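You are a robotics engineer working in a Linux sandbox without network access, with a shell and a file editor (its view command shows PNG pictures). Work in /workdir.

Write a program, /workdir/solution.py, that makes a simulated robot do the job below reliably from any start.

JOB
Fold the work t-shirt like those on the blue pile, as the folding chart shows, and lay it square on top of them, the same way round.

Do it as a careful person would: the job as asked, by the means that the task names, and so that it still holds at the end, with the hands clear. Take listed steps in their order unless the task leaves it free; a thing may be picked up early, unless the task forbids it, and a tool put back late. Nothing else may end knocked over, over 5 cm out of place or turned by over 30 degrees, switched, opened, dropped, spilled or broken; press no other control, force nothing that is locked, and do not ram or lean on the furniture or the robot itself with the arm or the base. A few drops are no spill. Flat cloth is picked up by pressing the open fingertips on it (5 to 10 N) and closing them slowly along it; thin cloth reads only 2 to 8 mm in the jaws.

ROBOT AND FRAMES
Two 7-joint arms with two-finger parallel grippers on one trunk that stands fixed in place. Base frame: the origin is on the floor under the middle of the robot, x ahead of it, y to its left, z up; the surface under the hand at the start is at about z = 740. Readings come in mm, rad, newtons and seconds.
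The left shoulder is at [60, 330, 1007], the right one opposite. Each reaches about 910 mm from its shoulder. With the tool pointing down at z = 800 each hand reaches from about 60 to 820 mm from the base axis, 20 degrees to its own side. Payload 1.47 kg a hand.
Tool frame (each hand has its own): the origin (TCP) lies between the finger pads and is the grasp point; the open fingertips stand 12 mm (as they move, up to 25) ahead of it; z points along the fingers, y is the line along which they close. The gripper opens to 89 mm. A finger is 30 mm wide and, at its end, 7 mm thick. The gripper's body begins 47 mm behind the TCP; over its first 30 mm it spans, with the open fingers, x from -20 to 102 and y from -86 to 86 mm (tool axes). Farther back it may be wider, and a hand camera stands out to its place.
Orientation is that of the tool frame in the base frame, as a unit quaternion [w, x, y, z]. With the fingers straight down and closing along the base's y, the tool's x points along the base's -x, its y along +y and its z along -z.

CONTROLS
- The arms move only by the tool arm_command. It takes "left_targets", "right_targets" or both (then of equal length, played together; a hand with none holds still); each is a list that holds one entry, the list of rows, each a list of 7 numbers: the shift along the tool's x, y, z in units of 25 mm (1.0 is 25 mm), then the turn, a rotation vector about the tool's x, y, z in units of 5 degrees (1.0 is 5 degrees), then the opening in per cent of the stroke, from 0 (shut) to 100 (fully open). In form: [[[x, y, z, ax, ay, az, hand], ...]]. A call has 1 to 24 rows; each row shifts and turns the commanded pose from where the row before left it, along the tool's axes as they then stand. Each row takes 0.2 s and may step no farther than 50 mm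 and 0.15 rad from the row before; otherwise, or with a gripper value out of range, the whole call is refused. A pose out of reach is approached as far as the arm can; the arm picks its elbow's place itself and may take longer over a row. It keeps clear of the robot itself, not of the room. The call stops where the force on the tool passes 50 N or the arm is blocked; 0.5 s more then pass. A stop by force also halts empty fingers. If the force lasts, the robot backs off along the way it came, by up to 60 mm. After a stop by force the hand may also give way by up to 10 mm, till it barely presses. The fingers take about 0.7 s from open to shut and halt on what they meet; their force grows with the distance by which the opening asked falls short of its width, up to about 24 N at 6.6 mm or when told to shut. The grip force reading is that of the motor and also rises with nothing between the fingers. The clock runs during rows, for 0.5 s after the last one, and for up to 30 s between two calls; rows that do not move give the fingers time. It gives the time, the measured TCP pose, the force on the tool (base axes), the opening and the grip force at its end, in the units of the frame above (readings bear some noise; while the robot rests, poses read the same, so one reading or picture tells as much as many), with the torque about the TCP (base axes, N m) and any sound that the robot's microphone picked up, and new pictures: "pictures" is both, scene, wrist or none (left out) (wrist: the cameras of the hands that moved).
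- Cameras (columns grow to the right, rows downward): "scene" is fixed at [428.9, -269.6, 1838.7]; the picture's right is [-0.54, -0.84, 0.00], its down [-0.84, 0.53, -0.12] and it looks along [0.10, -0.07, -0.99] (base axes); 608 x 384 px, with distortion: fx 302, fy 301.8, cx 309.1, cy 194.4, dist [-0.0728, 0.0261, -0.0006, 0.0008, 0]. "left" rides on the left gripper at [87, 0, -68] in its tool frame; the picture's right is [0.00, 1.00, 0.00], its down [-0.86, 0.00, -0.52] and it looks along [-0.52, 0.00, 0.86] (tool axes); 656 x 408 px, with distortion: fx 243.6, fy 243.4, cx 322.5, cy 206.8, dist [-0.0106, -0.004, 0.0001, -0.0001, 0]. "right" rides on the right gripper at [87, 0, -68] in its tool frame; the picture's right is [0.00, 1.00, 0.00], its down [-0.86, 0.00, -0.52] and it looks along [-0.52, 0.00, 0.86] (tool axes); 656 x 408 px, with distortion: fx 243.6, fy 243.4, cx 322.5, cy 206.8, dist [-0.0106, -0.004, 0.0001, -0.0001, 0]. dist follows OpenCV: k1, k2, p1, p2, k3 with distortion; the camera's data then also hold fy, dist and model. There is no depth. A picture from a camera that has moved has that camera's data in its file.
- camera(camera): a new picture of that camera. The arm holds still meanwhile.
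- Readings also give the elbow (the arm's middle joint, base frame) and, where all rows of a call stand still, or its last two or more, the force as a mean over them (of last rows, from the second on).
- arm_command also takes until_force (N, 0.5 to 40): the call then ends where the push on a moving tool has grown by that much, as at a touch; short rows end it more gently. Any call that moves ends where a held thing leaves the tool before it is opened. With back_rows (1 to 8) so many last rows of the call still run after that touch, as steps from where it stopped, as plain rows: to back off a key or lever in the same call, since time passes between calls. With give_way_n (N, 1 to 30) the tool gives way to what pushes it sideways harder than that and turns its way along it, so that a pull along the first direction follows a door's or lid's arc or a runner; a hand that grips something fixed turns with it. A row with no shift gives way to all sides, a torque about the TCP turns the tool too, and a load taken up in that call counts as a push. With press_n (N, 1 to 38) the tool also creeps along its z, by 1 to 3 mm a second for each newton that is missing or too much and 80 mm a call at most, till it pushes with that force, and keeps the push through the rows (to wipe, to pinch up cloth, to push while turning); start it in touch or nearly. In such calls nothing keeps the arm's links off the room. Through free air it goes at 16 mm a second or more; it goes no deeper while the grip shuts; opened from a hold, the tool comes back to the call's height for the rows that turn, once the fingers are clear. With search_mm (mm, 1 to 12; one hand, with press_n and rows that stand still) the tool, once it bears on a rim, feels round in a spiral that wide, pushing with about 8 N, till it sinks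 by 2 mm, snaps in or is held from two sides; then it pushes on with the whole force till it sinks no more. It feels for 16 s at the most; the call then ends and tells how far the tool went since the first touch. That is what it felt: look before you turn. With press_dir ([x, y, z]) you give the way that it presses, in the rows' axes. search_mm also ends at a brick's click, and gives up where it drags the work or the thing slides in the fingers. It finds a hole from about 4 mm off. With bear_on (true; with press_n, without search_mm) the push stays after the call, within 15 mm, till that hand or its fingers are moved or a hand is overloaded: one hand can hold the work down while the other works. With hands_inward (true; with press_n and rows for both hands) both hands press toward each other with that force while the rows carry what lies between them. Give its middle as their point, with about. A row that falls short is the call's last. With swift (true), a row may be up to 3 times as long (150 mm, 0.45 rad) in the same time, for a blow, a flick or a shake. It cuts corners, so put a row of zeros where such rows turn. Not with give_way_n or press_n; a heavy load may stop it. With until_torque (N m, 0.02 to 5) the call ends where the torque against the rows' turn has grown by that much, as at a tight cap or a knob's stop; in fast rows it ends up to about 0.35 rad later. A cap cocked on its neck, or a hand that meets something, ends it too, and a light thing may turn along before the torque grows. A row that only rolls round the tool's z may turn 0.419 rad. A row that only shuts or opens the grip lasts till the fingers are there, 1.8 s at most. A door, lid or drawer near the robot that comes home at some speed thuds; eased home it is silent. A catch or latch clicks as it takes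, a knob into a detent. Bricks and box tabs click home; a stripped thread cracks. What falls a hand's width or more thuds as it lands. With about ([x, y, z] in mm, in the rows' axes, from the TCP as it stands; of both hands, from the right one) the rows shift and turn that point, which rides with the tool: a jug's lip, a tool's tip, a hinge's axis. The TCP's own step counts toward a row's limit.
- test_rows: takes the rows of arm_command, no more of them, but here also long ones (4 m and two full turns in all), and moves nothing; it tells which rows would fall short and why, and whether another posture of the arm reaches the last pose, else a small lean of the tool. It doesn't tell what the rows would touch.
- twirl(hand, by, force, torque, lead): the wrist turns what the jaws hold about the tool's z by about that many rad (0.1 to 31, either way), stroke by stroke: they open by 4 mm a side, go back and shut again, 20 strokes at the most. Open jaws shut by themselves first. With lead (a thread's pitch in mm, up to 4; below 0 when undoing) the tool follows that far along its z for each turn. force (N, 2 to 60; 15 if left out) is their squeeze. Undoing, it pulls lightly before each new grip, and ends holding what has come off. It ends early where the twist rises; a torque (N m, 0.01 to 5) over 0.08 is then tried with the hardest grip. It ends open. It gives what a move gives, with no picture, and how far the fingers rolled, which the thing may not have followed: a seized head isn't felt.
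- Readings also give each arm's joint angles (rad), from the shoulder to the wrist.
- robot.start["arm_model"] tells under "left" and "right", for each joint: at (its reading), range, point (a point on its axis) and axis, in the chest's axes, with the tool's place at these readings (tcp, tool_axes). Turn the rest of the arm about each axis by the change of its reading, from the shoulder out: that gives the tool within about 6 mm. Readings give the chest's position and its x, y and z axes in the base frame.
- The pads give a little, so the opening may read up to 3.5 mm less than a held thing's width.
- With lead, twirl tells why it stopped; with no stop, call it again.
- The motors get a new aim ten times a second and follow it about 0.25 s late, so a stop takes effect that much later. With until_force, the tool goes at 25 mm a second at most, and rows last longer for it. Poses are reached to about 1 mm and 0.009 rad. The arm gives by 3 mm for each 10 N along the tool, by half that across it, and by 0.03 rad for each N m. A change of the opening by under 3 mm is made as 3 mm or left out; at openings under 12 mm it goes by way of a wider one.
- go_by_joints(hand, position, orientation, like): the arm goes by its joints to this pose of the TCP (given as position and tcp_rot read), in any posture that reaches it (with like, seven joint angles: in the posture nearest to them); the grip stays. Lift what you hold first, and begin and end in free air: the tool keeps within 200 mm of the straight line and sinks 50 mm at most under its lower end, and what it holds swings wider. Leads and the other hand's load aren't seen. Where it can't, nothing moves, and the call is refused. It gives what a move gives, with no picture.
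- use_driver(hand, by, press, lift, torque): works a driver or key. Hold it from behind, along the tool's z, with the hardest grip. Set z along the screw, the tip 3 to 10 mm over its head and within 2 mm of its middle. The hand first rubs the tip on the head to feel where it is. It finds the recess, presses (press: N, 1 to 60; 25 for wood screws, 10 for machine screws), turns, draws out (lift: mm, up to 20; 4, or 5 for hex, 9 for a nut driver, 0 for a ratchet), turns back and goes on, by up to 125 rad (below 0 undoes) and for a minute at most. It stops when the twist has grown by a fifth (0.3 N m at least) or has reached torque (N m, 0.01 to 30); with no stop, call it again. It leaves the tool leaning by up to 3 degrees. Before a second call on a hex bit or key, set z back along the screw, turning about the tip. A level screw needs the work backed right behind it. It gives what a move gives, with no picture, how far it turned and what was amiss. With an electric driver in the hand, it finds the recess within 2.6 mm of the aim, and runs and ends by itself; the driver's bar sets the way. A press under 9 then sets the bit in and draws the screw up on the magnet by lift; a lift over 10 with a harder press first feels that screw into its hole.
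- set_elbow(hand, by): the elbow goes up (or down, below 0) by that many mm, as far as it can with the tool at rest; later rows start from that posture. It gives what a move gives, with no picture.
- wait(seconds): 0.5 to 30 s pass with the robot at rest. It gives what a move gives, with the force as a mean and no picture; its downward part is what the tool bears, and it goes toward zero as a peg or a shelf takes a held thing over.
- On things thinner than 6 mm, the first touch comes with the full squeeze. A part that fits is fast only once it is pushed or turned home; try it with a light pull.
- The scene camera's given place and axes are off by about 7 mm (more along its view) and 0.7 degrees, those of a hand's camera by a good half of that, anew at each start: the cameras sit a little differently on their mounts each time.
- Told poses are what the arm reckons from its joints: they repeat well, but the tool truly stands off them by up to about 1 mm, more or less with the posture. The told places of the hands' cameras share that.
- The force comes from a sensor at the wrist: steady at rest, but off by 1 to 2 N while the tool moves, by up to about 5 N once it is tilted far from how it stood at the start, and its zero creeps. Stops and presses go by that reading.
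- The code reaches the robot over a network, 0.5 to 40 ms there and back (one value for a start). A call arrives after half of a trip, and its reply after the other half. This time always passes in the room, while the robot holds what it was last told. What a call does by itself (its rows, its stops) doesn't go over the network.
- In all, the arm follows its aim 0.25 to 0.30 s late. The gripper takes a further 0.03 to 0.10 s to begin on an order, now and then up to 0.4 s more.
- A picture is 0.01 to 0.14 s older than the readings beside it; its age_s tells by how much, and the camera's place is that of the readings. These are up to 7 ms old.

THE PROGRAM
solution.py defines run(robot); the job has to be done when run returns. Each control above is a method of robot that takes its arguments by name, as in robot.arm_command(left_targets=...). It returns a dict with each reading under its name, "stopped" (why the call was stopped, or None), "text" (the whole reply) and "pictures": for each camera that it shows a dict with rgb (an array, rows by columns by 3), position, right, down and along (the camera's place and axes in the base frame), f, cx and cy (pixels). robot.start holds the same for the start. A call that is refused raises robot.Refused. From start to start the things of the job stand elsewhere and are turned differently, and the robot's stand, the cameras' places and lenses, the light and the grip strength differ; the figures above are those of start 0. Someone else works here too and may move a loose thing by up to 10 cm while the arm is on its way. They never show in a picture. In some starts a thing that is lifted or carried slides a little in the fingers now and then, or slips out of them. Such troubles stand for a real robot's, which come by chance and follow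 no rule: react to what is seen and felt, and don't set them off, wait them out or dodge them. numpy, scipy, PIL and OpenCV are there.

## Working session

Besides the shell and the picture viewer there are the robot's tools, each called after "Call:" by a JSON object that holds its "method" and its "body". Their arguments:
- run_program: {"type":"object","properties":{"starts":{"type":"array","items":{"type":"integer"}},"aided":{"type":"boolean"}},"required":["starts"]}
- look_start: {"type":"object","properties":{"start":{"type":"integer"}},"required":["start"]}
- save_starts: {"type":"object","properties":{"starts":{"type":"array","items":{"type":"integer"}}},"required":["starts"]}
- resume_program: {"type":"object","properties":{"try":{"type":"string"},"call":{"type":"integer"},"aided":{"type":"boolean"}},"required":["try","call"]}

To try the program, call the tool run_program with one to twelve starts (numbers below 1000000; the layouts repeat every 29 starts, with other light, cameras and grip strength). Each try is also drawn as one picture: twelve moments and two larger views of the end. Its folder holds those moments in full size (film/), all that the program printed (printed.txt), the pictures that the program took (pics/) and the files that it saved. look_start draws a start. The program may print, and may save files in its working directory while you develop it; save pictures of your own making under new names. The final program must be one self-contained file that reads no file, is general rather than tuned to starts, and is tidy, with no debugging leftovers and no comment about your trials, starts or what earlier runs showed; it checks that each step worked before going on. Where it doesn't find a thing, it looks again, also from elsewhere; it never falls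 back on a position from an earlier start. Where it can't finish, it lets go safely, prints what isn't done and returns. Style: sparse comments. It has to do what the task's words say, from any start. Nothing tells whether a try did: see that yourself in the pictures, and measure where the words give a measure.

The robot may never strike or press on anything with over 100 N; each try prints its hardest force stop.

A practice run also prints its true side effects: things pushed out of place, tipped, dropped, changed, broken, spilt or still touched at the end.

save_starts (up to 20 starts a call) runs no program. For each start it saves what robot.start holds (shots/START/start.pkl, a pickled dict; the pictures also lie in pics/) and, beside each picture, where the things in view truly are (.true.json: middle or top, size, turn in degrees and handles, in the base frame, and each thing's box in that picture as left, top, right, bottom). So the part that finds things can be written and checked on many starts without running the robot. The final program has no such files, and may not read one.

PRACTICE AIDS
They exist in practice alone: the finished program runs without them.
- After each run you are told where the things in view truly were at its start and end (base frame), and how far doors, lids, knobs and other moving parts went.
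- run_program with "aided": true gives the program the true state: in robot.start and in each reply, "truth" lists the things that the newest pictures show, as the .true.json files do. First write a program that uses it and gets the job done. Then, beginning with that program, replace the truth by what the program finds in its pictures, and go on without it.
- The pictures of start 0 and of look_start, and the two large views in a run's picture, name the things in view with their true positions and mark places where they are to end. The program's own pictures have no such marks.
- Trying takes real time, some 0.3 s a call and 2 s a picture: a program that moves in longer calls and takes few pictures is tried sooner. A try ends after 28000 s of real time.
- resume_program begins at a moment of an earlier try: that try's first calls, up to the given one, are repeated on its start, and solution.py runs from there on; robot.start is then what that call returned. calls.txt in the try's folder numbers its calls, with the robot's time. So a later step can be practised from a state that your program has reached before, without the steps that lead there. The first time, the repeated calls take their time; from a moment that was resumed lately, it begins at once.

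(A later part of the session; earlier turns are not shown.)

```bash
cd /workdir/dev; cat p5_job.py; cat f.sh; cat b.sh
```

```text
# ---------------------------------------------------------------- the job

FAR, NEAR = -1, 1
# Half the folded shirt's width, and how far from its middle the creases at shoulder, hem and sleeve lie.
FOLD = 138.0
SHOULDER_FOLD = 135.0
HEM_FOLD = 119.0
SLEEVE_FOLD = {FAR: 67.0, NEAR: 57.0}
SHOULDER_PINCH = {FAR: 232.0, NEAR: 240.0}
INSET = 34
SWAY_ROWS = 14
LOOK_OFFSETS = ((0, 0), (50, -40), (-40, -60))


class Folder(Worker):
    """Each step looks first: it returns True if its work is done, else it does it and is called again."""

    def __init__(self, robot):
        super().__init__(robot)
        self.shirt = self.pile = self.home = self.plan = self.near = None
        self.round, self.loaded = 0, False

    def achieve(self, step, *args):
        """Repeats a step till it is done; after trouble the hands let go and look from elsewhere."""
        offsets = list(LOOK_OFFSETS)
        for self.round in range(6):
            self.offset = np.array(offsets[0], float)
            try:
                if step(*args):
                    return
            except Trouble as trouble:
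                offsets.pop(0)
                if not offsets:
                    raise
                print(f"Trying again: {trouble}.")
                self.let_go()
            self.plan = None
        raise Trouble("repeating the step does not help")

    def look_at_shirt(self, top):
        if self.plan is None:
            F = self.shirt
            self.plan = Plan(self.look(left=np.minimum(F.at(0, top), (np.inf, 340)), right=F.at(0, top + 360)))
        axis = cells(self.shirt.at(0, np.arange(100, 300, 10)))
        return next((m for m in blobs(self.plan) if probe(m.astype(float), axis).mean() > 0.5), None)

    def survey(self, top=200):
        """The shirt's region and its depth map."""
        mask = self.look_at_shirt(top)
        if mask is None:
            raise Trouble("the shirt is not where it was laid")
        return mask, depth_map(mask)

    def refit(self, depth, *parts):
        """Moves the shirt's frame to where parts of its outline fit, if they do; gives the share that fits."""
        frame, share = fit_outline(depth, self.shirt, *joined(*parts))
        if share > 0.35:
            self.shirt = frame
        return share

    def side_at(self, depth, s, b):
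        """The a of the shirt's outline on one side."""
        F = self.shirt
        return F.of(outline_along(depth, F.at(s * FOLD, b), s * F.left, 150))[0]

    def end_at(self, depth, a, b, way):
        """The b of the shirt's outline near a place, toward the collar (way 1) or the hem (-1)."""
        F = self.shirt
        return F.of(outline_along(depth, F.at(a, b), way * F.up, 120))[1]

    def centre(self, depth, last):
        """Sets the shirt's frame between its folded sides, which have to be straight down to b = last."""
        F, bs = self.shirt, np.linspace(70, last, 12)
        near, far = (np.array([self.side_at(depth, s, b) for b in bs]) for s in (NEAR, FAR))
        if np.percentile(np.abs(near - far - FOLD - HEM_FOLD), 80) > 55:
            raise Trouble("the sides are not folded straight")
        slope, a = least_squares(lambda v: v[0] * bs + v[1] - (near + far) / 2, [0, 0], loss="soft_l1", f_scale=3).x
        self.shirt = F = Frame(F.at(a, 0), F.angle - math.degrees(slope))
        top = np.median([self.end_at(depth, a, 20, 1) - np.interp(abs(a), *LAID_LINE.T) for a in range(-100, 101, 10)])
        self.shirt = Frame(F.at(0, top), F.angle)
        return self.shirt

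    def find_things(self):
        """Looks over the whole table; gives the shirt's region."""
        arms, first = self.arms, {"right": (480, -560), "left": (520, 420)}
        arms.move({h: changed(arms.at[h], z=1150) for h in HANDS})
        for h, xy in first.items():
            arms.reposture(h, self.lookout(h, xy))
        views = self.look(**first) + self.look(left=(560, 150), right=(560, -210))
        plan = Plan(views)
        self.near = near_edge(plan)
        share, self.pile, _ = find_pile(Plan(views, PILE_TOP - 20))
        if share < 0.55:
            raise Trouble("the pile is not to be seen")
        for mask in blobs(plan):
            if probe(mask.astype(float), cells([self.pile.at(0, PILE_MIDDLE)]))[0] < 0.5:
                return mask
        raise Trouble("the shirt is not to be seen")

    def lies_spread(self):
        mask = self.look_at_shirt(200)
        if mask is None:
            return False
        if shows_print(self.plan, mask):
            raise Trouble("the shirt lies face up")
        # Where the table's edge is far from the robot, the near side hangs over it.
        sides = [side(s * HALF_BODY, 340, 620) for s in ((FAR, NEAR) if self.near < 260 else (FAR,))]
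        return self.refit(depth_map(mask), across(BODY_LENGTH, 120), *sides) > 0.55

    def spread(self):
        """Takes the shirt by the shoulders and lays it out face down, with the collar to the left."""
        if self.shirt is not None and self.lies_spread():
            return True
        mask = self.find_things()
        F, share = find_shoulders(mask)
        if share < 0.45:
            raise Trouble("the shirt's shoulders are not to be seen")
        flip, depth, pinches = 1 if self.shirt is None else -1, depth_map(mask), []
        for h, s in (("left", flip), ("right", -flip)):
            out = unit(F.angle + s * 14)
            edge = outline_along(depth, F.at(s * 235, np.interp(235, *TOP_LINE.T)), out)
            pinches.append(Pinch(h, edge, -out, F.angle + flip * 90, deep=37))
        self.arms.move({p.hand: changed(p.pose(), z=950) for p in pinches})
        self.pinch(*pinches)
        self.lay(*pinches)

    def lay(self, left, right):
        half, bearing = length(left.spot - right.spot) / 2, heading(left.spot - right.spot)

        def both(middle, angle, z, slack=1, twist=0, splay=0):
            return {p.hand: pose(middle + s * (half - slack) * unit(angle), z, angle + s * (180 + twist) + p.skew, 0,
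                                 s * splay * unit(angle)) for p, s in ((left, 1), (right, -1))}

        x, hang, turning = 490 if self.near < 225 else 505, BODY_LENGTH - 96, abs(bearing) > 40
        top = TABLE + hang + 40
        first = SHOULDER["left"][1] - math.sqrt(825 ** 2 - (x + half - SHOULDER["left"][0]) ** 2)
        last = first + hang + 5
        self.arms.move(both((left.spot + right.spot) / 2, bearing, 830, slack=4), both((520, 50), 90 * turning, 1130),
                       both((500, 30), 60 * turning, top - 20), both((x, -40), 30 * turning, top + 10, twist=10),
                       both((x, first + 40), 0, top + 10, twist=10), both((x, first), 0, top, twist=10) | {"step": 15},
                       {"rows": 6})
        self.shirt = Frame((x, last + 96), 90)
        self.arms.move(both((x, first + 45), 0, top - 50, twist=10), both((x, last - 200), 0, 935, twist=10, splay=30),
                       both((x, last), 0, TABLE + 16, slack=0, twist=10, splay=30), step=40)
        self.release(HANDS, unit(90), 20)

    def open_shoulders(self):
        """Brushes the shoulders flat where they have fallen back over the shirt."""
        (_, depth), F = self.survey(), self.shirt
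        top = np.interp(128, *LAID_LINE.T)
        lacks = {a: self.end_at(depth, a, 70, 1) - top for a in (FAR * 128, NEAR * 128)}
        fallen = {a: lack for a, lack in lacks.items() if lack > max(20, 10 * self.round)}
        if not fallen:
            outline = joined(top_line(190, LAID_LINE), side(-HALF_BODY, 340, 620))
            frame, share = fit_outline(depth, Frame(F.at(8, 0), F.angle), *outline, tether=60)
            if share < 0.33:
                raise Trouble("the shirt does not lie flat")
            self.shirt = frame
            return True
        self.arms.reposture("right", pose(F.at(0, 450), 950, -180, 30, 12 * F.up))
        for a, lack in fallen.items():
            self.sweep(a, top, lack)

    def sweep(self, a, top, lack):
        """The right hand holds the shirt down while the shut left one slides under the fallen part and on."""
        F, arms = self.shirt, self.arms
        first, low = top + 2 * lack + 20, TABLE + 6.5 - 0.5 * min(self.round, 2)
        hold = standing("right", pose(F.at(0.8 * a, 450), 0, -180, 30, 12 * F.up), TABLE - 1)
        off, high = {"right": changed(hold, z=800)}, low + 0.14 * lack

        def brush(b, z, lean, gap=0):
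            return {"left": pose(F.at(a, b), z, 180, gap, lean * F.up)}

        arms.move({"left": changed(arms.at["left"], gap=0)}, brush(first + 5, 800, 10) | off,
                  brush(first + 5, 770, 10) | {"right": changed(hold, z=hold[2] + 8)},
                  brush(first, low + 1, 10) | {"right": hold, "rows": 2})
        # A finger that snags in a crease would drag the shirt along, so the stroke ends at a light pull.
        arms.move(brush(top + 1.6 * lack, low, 10), brush(top + 0.9 * lack, high, 5), brush(top - 25, high - 2, -10),
                  step=25, skips=0, until_force=1.8)
        b = F.of(arms.at["left"][:2])[1] + (8 if arms.reply["stopped"] else -15)
        arms.move(brush(b, 785, 0, 20), brush(b, 815, 0, 20) | off, step=25)

    def fold_side(self, s):
        """Folds one side in by shoulder and hem; the far side also draws the shirt fully onto the table."""
        (_, depth), F = self.survey(), self.shirt
        if self.round and all(s * self.side_at(depth, s, b) < FOLD + 45 for b in (400, 500, 600)):
            if s == FAR:
                self.refit(depth, top_line(130, LAID_LINE), side(-(FOLD + HEM_FOLD) / 2, 360, 620, -HEM_FOLD))
            return True
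        out, G = s * F.left, F
        lines = SHOULDER_FOLD, HEM_FOLD - 3 if s == FAR else self.side_at(depth, FAR, 610) + 2 * HEM_FOLD - 3
        # Where creases have drawn the hem's corner in, it is pulled out to its place.
        short = np.clip(BODY_LENGTH - 30 - self.end_at(depth, s * 170, BODY_LENGTH - 30, -1), 0, 60)
        width = s * self.side_at(depth, s, 610 - short)
        slack = np.array([s * np.clip(HALF_BODY - 10 - width, 0, 40), short])
        pinches = [Pinch("left", F.at(s * SHOULDER_PINCH[s], 125), -out, 90, gap=40, rise=0),
                   Pinch("right", F.at(s * width, 610 - short), -out, 90)]
        self.pinch(*pinches, watch=False)
        if length(slack) > 8:
            lifted = changed(self.arms.at["right"], z=TABLE + 10)
            self.arms.move({"right": lifted}, {"right": changed(lifted, F.at(*1.3 * slack) - F.origin)}, step=15)
        if s == FAR:
            by = {"left": 565 - F.at(0, 125)[0], "right": max(515, self.near + 265) - F.at(0, 610)[0]}
            at = self.arms.at
            self.arms.move({h: changed(at[h], z=TABLE + 10) for h in HANDS},
                           {h: changed(at[h], (by[h] + 18) * out, z=TABLE + 10) for h in HANDS}, step=20)
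            chest, hem = F.at(0, 125) + by["left"] * out, F.at(0, 610) + by["right"] * out
            self.shirt = G = Frame(chest + 125 * unit(heading(chest - hem)), heading(chest - hem))
        goals = {}
        for p, stretch, line in zip(pinches, ((0, -3), slack + (0, 3)), lines):
            a, b = F.of((p.spot + p.grip) / 2) + stretch
            goals[p.hand] = pose(G.at(2 * s * line - a, b), TABLE + 12, p.yaw + G.angle - F.angle, 0)
        self.swing(goals, 40)
        self.release(HANDS, -out, 35)

    def fold_sleeves(self):
        (mask, _), F = self.survey(), self.shirt
        points, done = F.of(GRID[mask & (GRID[..., 0] > self.near + 25)]), True
        for s in (FAR, NEAR):
            a, b = points[(points[:, 1] < 380) & (s * points[:, 0] > FOLD + 20 + 8 * self.round)].T
            if len(a) < 20:
                continue
            tip, line, done = (s * a).max(), SLEEVE_FOLD[s], False
            b = b[s * a > tip - 30].mean()
            p = Pinch("left", F.at(s * tip, b), -s * F.left, 90)
            self.pinch(p, least=1.0)
            goal = F.at(s * (2 * line - tip + 35), np.clip(205, b, b + 26))
            self.swing({"left": pose(goal, TABLE + 15, p.yaw, 0)}, 0.6 * (tip - line - 29))
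            self.release(["left"], -s * F.left, 35)
        return done

    def take_end(self, depth, b, inset, least, cant=0.0, **how):
        """Pinches both corners of the end that lies near b; gives the pinches."""
        F, pinches = self.shirt, []
        for h, s, aside in (("right", NEAR, (-80, -120)), ("left", FAR, (0, 0))):
            a = self.side_at(depth, s, b - 40) - s * inset
            pinches.append(Pinch(h, F.at(a, self.end_at(depth, a, b, -1)), F.up, 0, cant=cant * (s == NEAR), **how))
            self.arms.reposture(h, changed(pinches[-1].pose(), aside, z=880))
        self.pinch(*pinches, least=least)
        return pinches

    def fold_hem(self):
        """Lifts the hem, draws the shirt toward the middle of the table and lays the hem below the collar."""
        (mask, depth), F, arms = self.survey(200 if self.round == 0 else 100), self.shirt, self.arms
        if np.percentile(F.of(GRID[mask])[:, 1], 99) < 500:
            self.centre(depth, 320)
            if not all(abs(self.end_at(depth, a, PILE_LENGTH, -1) - PILE_LENGTH) < 40 for a in (-100, 0, 100)):
                raise Trouble("the folded shirt has not the length of the others")
            return True
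        F = self.centre(depth, 620)
        pinches = self.take_end(depth, BODY_LENGTH, 23, 3.0, cant=-8, gap=62, deep=50, rise=5, scoop=10)
        middle, held = np.mean([F.of(p.spot) for p in pinches], 0)

        def both(frame, b, z, shift=0, lean=0):
            return {p.hand: pose(frame.at(F.of(p.spot)[0] + shift, b), z, p.yaw, 0, lean * F.up * (p.hand == "right"))
                    for p in pinches}

        arms.move(both(F, held, 800), both(F, held - 15, 1080, 15, 25), both(F, held - 215, 1000, 15, 25), {"rows": 2},
                  step=30, pictures="wrist")
        self.check_grip(HANDS)
        cloth = Plan(self.views()).cloth
        a, b = F.of(GRID[cloth]).T
        guess = Frame(F.at(0, np.percentile(b[(np.abs(a) < 100) & (b > 0)], 0.1)), F.angle)
        shoulders = joined(top_line(130, LAID_LINE), side(FOLD, 70, 200), side(-FOLD, 70, 200))
        G, _ = fit_outline(depth_map(cloth), guess, *shoulders)
        self.shirt = G = Frame(G.at(0, 60) + 60 * F.up, F.angle)
        aside = 6 - middle
        arms.move(both(G, 275, 935, aside, 25), both(G, 185, 850, aside, 25), both(G, 135, TABLE + 28, aside, 12),
                  step=30)
        self.smooth_off(F.up, (0, TABLE + 21), (60, TABLE + 21), (70, TABLE + 110))

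    def look_at_pile(self):
        """Finds the pile anew; gives the frame of its topmost shirt, its points and the top view."""
        views, arms, middle = [], self.arms, self.pile.at(0, PILE_MIDDLE)
        if length(arms.at["right"][:2] - middle) > 300:
            arms.reposture("right", self.lookout("right", middle + (0, -55)))
        for aside in (-55, 110, -180):
            views += self.look(right=middle + (0, aside))
            plan = Plan(views, PILE_TOP + (10 if self.loaded else -20))
            share, frame, points = find_pile(plan, self.pile.angle)
            if share > (0.3 if self.loaded else 0.6):
                return frame, points, plan
        raise Trouble("the pile is not to be seen")

    def slide_pile(self, goal):
        """Slides the pile sideways by the foot of its lowest shirt."""
        (self.pile, points, _), arms = self.look_at_pile(), self.arms
        P = Frame(self.pile.at(0, PILE_MIDDLE) + PILE_MIDDLE * goal.up, goal.angle)

        def beyond(frame, s):
            return np.percentile(s * frame.of(points)[:, 0], 99.7) - HALF_PILE

        s, astray = max((1, -1), key=lambda s: beyond(goal, s)), goal.of(P.origin)[1]
        if beyond(goal, s) < 24 + 4 * self.round:
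            if abs(astray) < (32 if self.loaded else 90) and abs(wrap(self.pile.angle - goal.angle)) < 15:
                return True
            # Lengthwise the pile is moved in a zigzag.
            goal, s = Frame(goal.at(110, astray / 2), goal.angle), -1
        # The fingers straddle the line that the pile's middle is to follow, so that it does not swing round.
        a, b = goal.of(P.origin)
        aim = PILE_MIDDLE + HALF_PILE * np.clip(b / max(abs(a), 60), -0.4, 0.4)

        def pusher(frame, off, z=None):
            beside = frame.at(s * (HALF_PILE + 15 + off), aim)
            p = pose(beside, TABLE, frame.angle - 180 + s * 90, OPEN, -s * 8 * frame.left)
            return {"right": standing("right", p, TABLE + 3) if z is None else changed(p, z=z)}

        clear = max(beyond(P, s), 0) + 28
        arms.move(pusher(P, clear, 1000), pusher(P, clear, PILE_TOP + 45))
        if arms.move(pusher(P, clear, TABLE + 15), until_force=8)["stopped"]:
            raise Trouble("the hand met something beside the pile")
        arms.move(pusher(P, clear) | {"rows": 2}, pusher(P, 5), pusher(goal, 5), step=22, until_force=20)
        self.pile = Frame(goal.origin + arms.at["right"][:2] - pusher(goal, 5)["right"][:2], goal.angle)
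        arms.move(pusher(self.pile, 40, TABLE + 9), pusher(self.pile, 40, 950))

    def fetch_pile(self):
        """Brings the pile to where both hands reach over it."""
        if self.home is None:
            self.home = self.look_at_pile()[0]
        x = self.home.at(0, PILE_MIDDLE)[0]
        spot = max(x + np.clip(470 - x, -50, 50), self.near + 200), self.shirt.at(0, PILE_LENGTH)[1] - 250
        return self.slide_pile(Frame(spot + PILE_MIDDLE * self.home.up, self.home.angle))

    def turn_over(self):
        """Lifts the shirt by its fold and lays it on the pile, collar first and face up."""
        mask, arms, P = self.look_at_shirt(100), self.arms, self.pile
        if mask is None:
            return True
        depth = depth_map(mask)
        F = self.centre(depth, 320)
        pinches = self.take_end(depth, PILE_LENGTH, INSET, 5.0, gap=70, deep=50, rise=9, scoop=14)
        middle, held = np.mean([F.of(p.spot) for p in pinches], 0)
        turn, hang = wrap(P.angle + 180 - F.angle, 90), held + 8

        def both(place, share, z, lean=0):
            """Both hands with a share of the turn made; they part a little to keep the fold taut."""
            G, poses = Frame(place, F.angle + share * turn), {}
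            for p in pinches:
                a, b = (F.of(p.spot) - (middle, held)) * (1 + 0.036 * share, 1 - 2 * share)
                poses[p.hand] = pose(G.at(a, b), z, p.yaw + share * turn, 0, lean * G.up * (p.hand == "right"))
            return poses

        high, lifted, first = PILE_TOP + hang + 55, F.at(middle, held - 180), P.at(-5, -80)
        last = PILE_MIDDLE + held / 2 - 15
        arms.move(both(F.at(middle, held), 0, 800, 5), both(F.at(middle, held - 80), 0.1, 930, 25),
                  both(lifted, 0.25, high, 25), step=30)
        self.check_grip(HANDS, 3.0)
        carry = [both(lifted + t * (first - lifted) - (50 * math.sin(math.pi * t), 0), 0.25 + 0.75 * t, high,
                      max(25 - 60 * t, 0)) for t in np.linspace(0.2, 1, 5)]
        arms.move(*carry, {"rows": SWAY_ROWS}, step=30)
        self.check_grip(HANDS, 3.0)
        # The collar is lowered beyond the pile and drawn onto it, so that it ends flat.
        arms.move(both(first, 1, PILE_TOP + hang), both(P.at(0, last - 150), 1, PILE_TOP + 85), step=25)
        arms.move(both(P.at(0, last - 25), 1, PILE_TOP + 35), both(P.at(0, last), 1, PILE_TOP + 17), step=20)
        self.loaded = True
        # A longer stroke would drag the whole shirt along.
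        self.smooth_off(-P.up, (0, PILE_TOP + 17), (22, PILE_TOP + 17), (65, PILE_TOP + 60), (70, PILE_TOP + 105))

    def check_stack(self):
        """Looks whether the shirt lies face up and within the outline that the pile had."""
        (_, points, plan), P = self.look_at_pile(), self.pile
        outmost = np.percentile(np.abs(P.of(points) - (0, PILE_MIDDLE)), 99.8, axis=0)
        if max(outmost - (HALF_PILE, PILE_LENGTH / 2)) > 28:
            raise Trouble("the shirt stands out over the pile")
        if not self.loaded or not shows_print(plan, length(GRID - P.at(0, PILE_MIDDLE)) < HALF_PILE):
            raise Trouble("the shirt's front does not show on the pile")
        return True

    def work(self, *steps):
        """Does the steps in their order; where one fails, lets go and tells what is left undone."""
        for k, (_, *step) in enumerate(steps):
            try:
                self.achieve(*step)
            except Exception as trouble:
                print(f"Stopped: {trouble}. Not done: {'; '.join(what for what, *_ in steps[k:])}.")
                with suppress(Exception):
                    self.let_go()
                return False
        return True


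def run(robot):
    folder = Folder(robot)
    done = folder.work(("lay the shirt out face down", folder.spread),
                       ("brush its shoulders flat", folder.open_shoulders),
                       ("fold the far side in", folder.fold_side, FAR),
                       ("fold the near side in", folder.fold_side, NEAR),
                       ("fold the sleeves in", folder.fold_sleeves),
                       ("fold the hem up", folder.fold_hem),
                       ("bring the pile within reach", folder.fetch_pile),
                       ("turn the shirt over onto the pile", folder.turn_over),
                       ("have it lie square and face up", folder.check_stack))
    if folder.home is not None:
        done &= folder.work(("slide the pile back to its place", folder.slide_pile, folder.home))
    if done:
        print("The shirt lies folded on the pile.")
#!/bin/bash
cd /workdir/dev; ./mk.sh p0_head.py p1_arms.py p2_eyes.py p3_find.py p4_hands.py p5_job.py
#!/bin/bash
cd /workdir/dev; ./mk.sh p0_head.py p1_arms.py p2_eyes.py p3_find.py p4_hands.py p5_job.py dbg.py var.py
```

```bash
cd /workdir/dev; cat p0_head.py p1_arms.py p2_eyes.py
```

```text
"""Fold the work t-shirt as the chart shows and lay it on the pile.

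Lengths are mm and angles degrees, in the base frame, unless said otherwise.
"""
import math
import re
from contextlib import suppress

import cv2
import numpy as np
from scipy import ndimage
from scipy.optimize import least_squares, minimize
from scipy.spatial.transform import Rotation

HANDS = ("left", "right")
SHOULDER = {"left": np.array([60.0, 330.0, 1007.0]), "right": np.array([60.0, -330.0, 1007.0])}
MID_YAW = {"left": 168.0, "right": -168.0}
TABLE = 740.0
OPEN = 89.0
PRESS = 7.5
SWIVEL = 45.0


class Trouble(Exception):
    """A step did not work."""


def unit(angle):
    return np.stack([np.cos(np.radians(angle)), np.sin(np.radians(angle))], -1)


def heading(v):
    return math.degrees(math.atan2(v[1], v[0]))


def wrap(angle, middle=0.0, period=360.0):
    return (angle - middle + period / 2) % period - period / 2 + middle


def length(v):
    return np.linalg.norm(v, axis=-1)


# ---------------------------------------------------------------- arms

def pose(xy, z, yaw, gap, lean=(0.0, 0.0)):
    """Middle of the fingertips, turn about the vertical, jaw gap, and the way the tips lean."""
    return np.array([xy[0], xy[1], z, yaw, gap, lean[0], lean[1]], float)


def changed(p, shift=(0.0, 0.0), z=None, yaw=None, gap=None, lean=None):
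    return pose(p[:2] + shift, p[2] if z is None else z, p[3] if yaw is None else yaw,
                p[4] if gap is None else gap, p[5:] if lean is None else lean)


def tip_length(gap):
    return np.interp(gap, [0, 30, 45, 60, 75, OPEN], [24.6, 24.6, 23.6, 21.0, 17.0, 12.5])


def tool_axis(lean):
    size = np.radians(length(lean))[..., None]
    return np.concatenate([np.radians(lean) * np.sinc(size / np.pi), -np.cos(size)], -1)


def reach(hand, poses):
    """The outward way, the lean that the reach demands along it, and how far poses still lie beyond reach."""
    poses = np.atleast_2d(poses)
    tips, back = poses[:, :3] - SHOULDER[hand], 247.0 + tip_length(poses[:, 4])
    outward = tips[:, :2] / length(tips[:, :2])[:, None]
    extra = np.arange(0.0, 110.0, 0.5)
    axis = tool_axis(poses[:, None, 5:] + extra[:, None] * outward[:, None])
    wrist = tips[:, None] - back[:, None, None] * axis
    along = (wrist * axis).sum(-1)
    stretch = np.hypot(along, length(wrist - along[..., None] * axis) - 76.0)
    allowed = -axis[..., 2] > np.cos(np.radians(np.minimum(42.0 + 0.4 * (poses[:, 2:3] - TABLE), 110.0)))
    stretch[:, 1:][~allowed[:, 1:]] = np.inf
    cramped = np.clip(200.0 - length(wrist[:, 0, :2]), 0.0, 120.0) * (tips[:, 2] < 0)
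    lean = extra[np.maximum(stretch, 628.0).argmin(1)] - np.degrees(cramped / back)
    return outward, lean, np.maximum(stretch.min(1) - 630.0, 0.0)


def tool_poses(hand, poses):
    """TCP positions and rotations for poses; the tool leans as far as the reach demands."""
    poses = np.atleast_2d(poses)
    outward, more, beyond = reach(hand, poses)
    lean = poses[:, 5:] + more[:, None] * outward
    reached = poses[:, :3] - np.c_[beyond[:, None] * outward, 0 * beyond]
    tilt = Rotation.from_rotvec(np.c_[lean[:, 1], -lean[:, 0], 0 * more], degrees=True)
    turn = tilt * Rotation.from_euler("z", poses[:, 3], degrees=True) * Rotation.from_rotvec([0, np.pi, 0])
    return reached - tip_length(poses[:, 4])[:, None] * tool_axis(lean), turn


def standing(hand, p, level):
    """The pose at the height that puts the lowest finger corner at a level."""
    axes = tool_poses(hand, changed(p, z=level))[1][0].as_matrix()
    return changed(p, z=level + 14.0 * abs(axes[2, 0]) + (p[4] / 2 + 7.0) * abs(axes[2, 1]))


def jaw_yaw(hand, closing, camera):
    """Yaw that closes the jaws along one heading, with the camera nearest to another."""
    yaw = wrap(closing + 90.0, camera + 180.0, 180.0)
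    return wrap(yaw, MID_YAW[hand])


class Arms:
    """Plays paths of poses as rows and keeps track of where the hands were sent."""

    def __init__(self, robot):
        self.robot, self.reply = robot, robot.start
        self.sent = {h: self.measured(h) for h in HANDS}
        self.at = {h: self.read_pose(h, MID_YAW[h], self.gap(h)) for h in HANDS}

    def measured(self, hand):
        w, x, y, z = self.reply[hand + "_tcp_rot"]
        return np.array(self.reply[hand + "_position"], float), Rotation.from_quat([x, y, z, w])

    def gap(self, hand):
        return self.reply[hand + "_width"]

    def force(self, hand):
        return np.array(self.reply[hand + "_wrist_force"], float)

    def torque(self, hand):
        return 1000.0 * np.array(self.reply[hand + "_ft_torque"], float)

    def elbow_swivel(self, hand):
        return abs(math.degrees(self.reply[hand + "_joint angles"][2]))

    def read_pose(self, hand, near_yaw, gap):
        place, turn = self.measured(hand)
        axis = turn.apply([0, 0, 1])
        lean = unit(heading(axis)) * math.degrees(math.acos(np.clip(-axis[2], -1, 1)))
        upright = Rotation.from_rotvec([-lean[1], lean[0], 0], degrees=True) * turn
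        tip = place + tip_length(gap) * axis
        return pose(tip, tip[2], wrap(heading(upright.apply([-1, 0, 0])), near_yaw), gap, lean)

    def miss(self, hand):
        return length(self.measured(hand)[0] - tool_poses(hand, self.at[hand])[0][0])

    def sample(self, start, goals, step, least):
        """Poses from start to goals, spaced so that no row is too long for any hand."""
        share = np.linspace(0, 1, 25)
        cost = np.full(24, 1e-6)
        for h, goal in goals.items():
            places, turns = tool_poses(h, start[h] + share[:, None] * (goal - start[h]))
            angles = (turns[:-1].inv() * turns[1:]).magnitude()
            roll_only = abs(goal[3] - start[h][3]) / 24 * math.pi / 180
            cost = np.maximum(cost, np.maximum(length(np.diff(places, axis=0)) / step,
                                               np.maximum(angles, roll_only) / 0.13))
        total = np.r_[0, np.cumsum(cost)]
        count = max(least, math.ceil(total[-1] - 0.02))
        shares = np.interp(np.linspace(0, total[-1], count + 1)[1:], total, share)
        return [{h: start[h] + s * (goals[h] - start[h]) for h in goals} for s in shares]

    def move(self, *legs, step=46.0, pictures=None, skips=5, **options):
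        """Each leg maps hands to poses, and may hold its own "step" and least number of "rows".

        The path may skip that many stretches that an arm cannot reach.
        """
        hands = [h for h in HANDS if any(h in leg for leg in legs)]
        here, path = {h: self.at[h] for h in hands}, []
        for leg in legs:
            goals = {h: leg.get(h, here[h]) for h in hands}
            path += self.sample(here, goals, leg.get("step", step), leg.get("rows", 1))
            here = goals
        while path:
            done = self.send(path[:24], pictures if len(path) <= 24 else None, options)
            if self.reply["stopped"] and "out of reach" not in self.reply["stopped"]:
                if "until_force" in options:
                    return self.reply
                raise Trouble("a move was stopped: " + self.reply["stopped"])
            skips -= bool(self.reply["stopped"]) or done < len(path[:24])
            if skips < 0:
                raise Trouble("an arm cannot get where it should")
            path = path[done + 2 * (done < len(path[:24])):] or path[-1:] * (done < len(path[:24]))
        return self.reply

    def send(self, path, pictures, options):
        """One call; gives how many poses of the path were passed."""
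        hands = list(path[0])
        aims = {h: tool_poses(h, [p[h] for p in path]) for h in hands}
        rows, trace, passed = {h: [] for h in hands}, {h: [self.sent[h]] for h in hands}, []
        for k, poses in enumerate(path):
            shift = {h: aims[h][0][k] - trace[h][-1][0] for h in hands}
            turn = {h: (trace[h][-1][1].inv() * aims[h][1][k]).as_rotvec() for h in hands}
            parts = max(1, *(math.ceil(max(length(shift[h]) / 49.5, length(turn[h]) / 0.148)) for h in hands))
            for part in range(min(parts, 24 - len(passed))):
                for h in hands:
                    place, axes = trace[h][-1]
                    rows[h].append([*axes.inv().apply(shift[h] / parts) / 25.0, *np.degrees(turn[h] / parts) / 5.0,
                                    np.clip(100.0 * poses[h][4] / OPEN, 0.0, 100.0)])
                    trace[h].append((place + shift[h] / parts, axes * Rotation.from_rotvec(turn[h] / parts)))
                passed.append(k + (part == parts - 1))
        targets = {h + "_targets": [np.array(rows[h]).tolist()] for h in hands}
        self.reply = self.robot.arm_command(**targets, **options, **({"pictures": pictures} if pictures else {}))
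        short = dict(re.findall(r"(left|right) hand out of reach.*?row (\d+)", self.reply["text"]))
        last = min(map(int, short.values()), default=len(passed))
        for h in hands:
            self.at[h] = path[max(passed[last - 1], 1) - 1][h]
            (place, axes), (aim, aim_axes) = self.measured(h), trace[h][last]
            if h in short:
                self.sent[h] = place, axes
            elif self.reply["stopped"] and not short:
                self.sent[h] = place, axes
                self.at[h] = self.read_pose(h, self.at[h][3], self.at[h][4])
            elif length(self.force(h)) < 2.5:
                halfway = Rotation.from_rotvec((aim_axes.inv() * axes).as_rotvec() / 2)
                self.sent[h] = (aim + place) / 2, aim_axes * halfway
            else:
                self.sent[h] = aim, aim_axes
        return passed[last - 1]

    def reposture(self, hand, goal):
        """Go to a pose in free air with the elbow straight above the arm."""
        (place,), turn = tool_poses(hand, goal)
        side = -1.0 if hand == "left" else 1.0
        bearing = heading(place - SHOULDER[hand])
        like = [math.radians(side * bearing), -0.1, 0.0, 1.7, 0.0, 1.5,
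                math.radians(side * (bearing - goal[3]) - 180.0)]
        x, y, z, w = turn[0].as_quat().tolist()
        try:
            self.reply = self.robot.go_by_joints(hand=hand, position=place.tolist(), orientation=[w, x, y, z],
                                                 like=like)
        except self.robot.Refused:
            return self.move({hand: goal})
        self.sent[hand] = self.measured(hand)
        self.at[hand] = changed(goal, gap=self.at[hand][4])
        return self.reply


# ---------------------------------------------------------------- cameras

CAMERA_PLACE = np.array([86.5, 0.0, -68.4])
CAMERA_AXES = np.array([[0, 1, 0], [-0.8561, 0, -0.5168], [-0.5168, 0, 0.8561]])
CELL = 2.0
ORIGIN = np.array([100.0, -1000.0])
GRID = ORIGIN + CELL * np.stack(np.mgrid[:476, :876], -1).astype(np.float32)


def pixels(picture, points):
    """Pixel places of points given in a camera's axes."""
    depth = np.maximum(points[..., 2:], 1.0)
    xy = np.clip(points[..., :2] / depth, -2.0, 2.0)
    r2 = (xy * xy).sum(-1, keepdims=True)
    k1, k2 = picture["dist"][:2]
    return xy * (1 + k1 * r2 + k2 * r2 * r2) * [picture["f"], picture["fy"]] + [picture["cx"], picture["cy"]]


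def probe(image, uv):
    return ndimage.map_coordinates(image, [uv[..., 1], uv[..., 0]], order=1, mode="nearest")


def in_camera(points, mount):
    """Tool-frame points in the axes of a hand camera that is off its mount by (shift, turn)."""
    return (points - CAMERA_PLACE - mount[:3]) @ CAMERA_AXES.T @ Rotation.from_rotvec(mount[3:]).as_matrix()


def find_mount(picture):
    """How a hand camera sits on its mount, from the outline of the open fingers in its picture."""
    edges = [((12, 45.1, 11.9), (-12, 45.1, 11.9), 10), ((-15.6, 45.1, 8), (-15.6, 45.1, -15), 10),
             ((14.2, 48.1, 11.9), (14.2, 51.1, 11.9), 5), ((15, 52.2, 9), (15, 52.2, -2), 7)]
    points = np.concatenate([np.linspace(a, b, n) * [1, s, 1] for s in (1, -1) for a, b, n in edges])
    ways = np.concatenate([np.tile(np.subtract(b, a) * [1, s, 1], (n, 1)) for s in (1, -1) for a, b, n in edges])

    def seen(p, mount=np.zeros(6)):
        return pixels(picture, in_camera(p, mount))

    normal = (seen(points + 0.01 * ways) - seen(points))[:, ::-1] * [1, -1]
    inside = seen(np.sign(points) * [0, 46, 0] + [5, 0, 0])
    normal *= (np.sign(((seen(points) - inside) * normal).sum(1)) / length(normal))[:, None]
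    light = picture["rgb"].max(2).astype(np.float32)
    soft, sharp = cv2.GaussianBlur(np.log(light + 8), (0, 0), 1.5), cv2.GaussianBlur(light, (0, 0), 0.7)
    shifts = np.mgrid[-14:14.1:1.4, -14:14.1:1.4, -14:14.1:1.4].reshape(3, -1).T
    uv = seen(points - shifts[:, None])
    contrast = np.clip(probe(soft, uv + 2.5 * normal) - probe(soft, uv - 2.5 * normal), -0.3, 0.6).mean(1)
    if contrast.max() < 0.4:
        return None
    mount, span = np.r_[shifts[contrast.argmax()], 0, 0, 0], np.arange(-4, 4.01, 0.25)
    for _ in range(2):
        line = seen(points, mount)[:, None] + span[:, None] * normal[:, None]
        rise = probe(sharp, line + normal[:, None]) - probe(sharp, line - normal[:, None])
        weight = np.clip(rise - 0.6 * rise.max(1, keepdims=True), 0, None)[..., None] + 1e-9
        edge = (weight * line).sum(1) / weight.sum(1)
        mount = least_squares(lambda m: np.r_[((seen(points, m) - edge) * normal).sum(1), m[:3] / 8, m[3:] / 0.005],
                              mount, loss="soft_l1", f_scale=0.5).x
    return mount


class View:
    """One picture of a hand camera, with the camera's place corrected for its mount."""

    def __init__(self, picture, mount, gap=OPEN):
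        self.picture = picture
        told = np.array([picture["right"], picture["down"], picture["along"]])
        self.place = picture["position"] + mount[:3] @ CAMERA_AXES.T @ told
        self.axes = Rotation.from_rotvec(mount[3:]).as_matrix().T @ told
        self.rgb = picture["rgb"].astype(np.float32)
        self.clear = np.full(self.rgb.shape[:2], 255, np.uint8)
        for s in (1, -1):
            tip = tip_length(gap) + 2.5
            finger = np.array([(x, s * (gap / 2 + y), z)
                               for x in (-19, 19) for y, z in ((-2, tip), (12, tip), (-2, -40), (40, -40))])
            corners = pixels(picture, in_camera(finger, mount)).astype(np.int32)
            cv2.fillConvexPoly(self.clear, cv2.convexHull(corners), 0)
        self.clear[335:] = 0
        self.clear = cv2.erode(self.clear, np.ones((5, 5), np.uint8), borderValue=0)

    def project(self, xy, z):
        points = np.concatenate([xy, np.broadcast_to(z, xy.shape[:-1])[..., None]], -1)
        return pixels(self.picture, (points - self.place) @ self.axes.T)


def cells(xy):
    return (np.asarray(xy) - ORIGIN)[..., ::-1] / CELL


class Plan:
    """A top view of the plane at height z, each place taken from the picture that sees it most squarely."""

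    def __init__(self, views, z=TABLE + 4):
        self.views = views
        self.rgb = np.zeros(GRID.shape[:2] + (3,), np.float32)
        self.cloth = np.zeros(GRID.shape[:2], bool)
        best = np.zeros(GRID.shape[:2])
        for view in views:
            uv = view.project(GRID, z).astype(np.float32)
            rgb = cv2.remap(view.rgb, uv, None, cv2.INTER_LINEAR)
            clear = cv2.remap(view.clear, uv, None, cv2.INTER_NEAREST) > 0
            worth = clear / np.hypot(length(GRID - view.place[:2]), 0.5 * (view.place[2] - z))
            take = worth > best
            self.rgb[take], self.cloth[take], best[take] = rgb[take], is_blue(rgb, clear)[take], worth[take]
        self.seen = best > 0
        self.cloth = ndimage.binary_opening(self.cloth, iterations=1)


def is_blue(rgb, valid):
    red, green, blue = np.moveaxis(cv2.GaussianBlur(rgb, (0, 0), 0.6), -1, 0)
    tint = (blue - red) / (red + green + blue + 20)
    cloth, table = valid & (tint > 0.08) & (blue > 1.12 * green), valid & (tint < -0.01)
    if cloth.sum() < 200 or table.sum() < 200:
        return cloth
    limit = 0.6 * np.median(tint[table]) + 0.4 * np.median(tint[cloth])
    return valid & (tint > max(limit, 0.03)) & (blue > 1.04 * green)
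```

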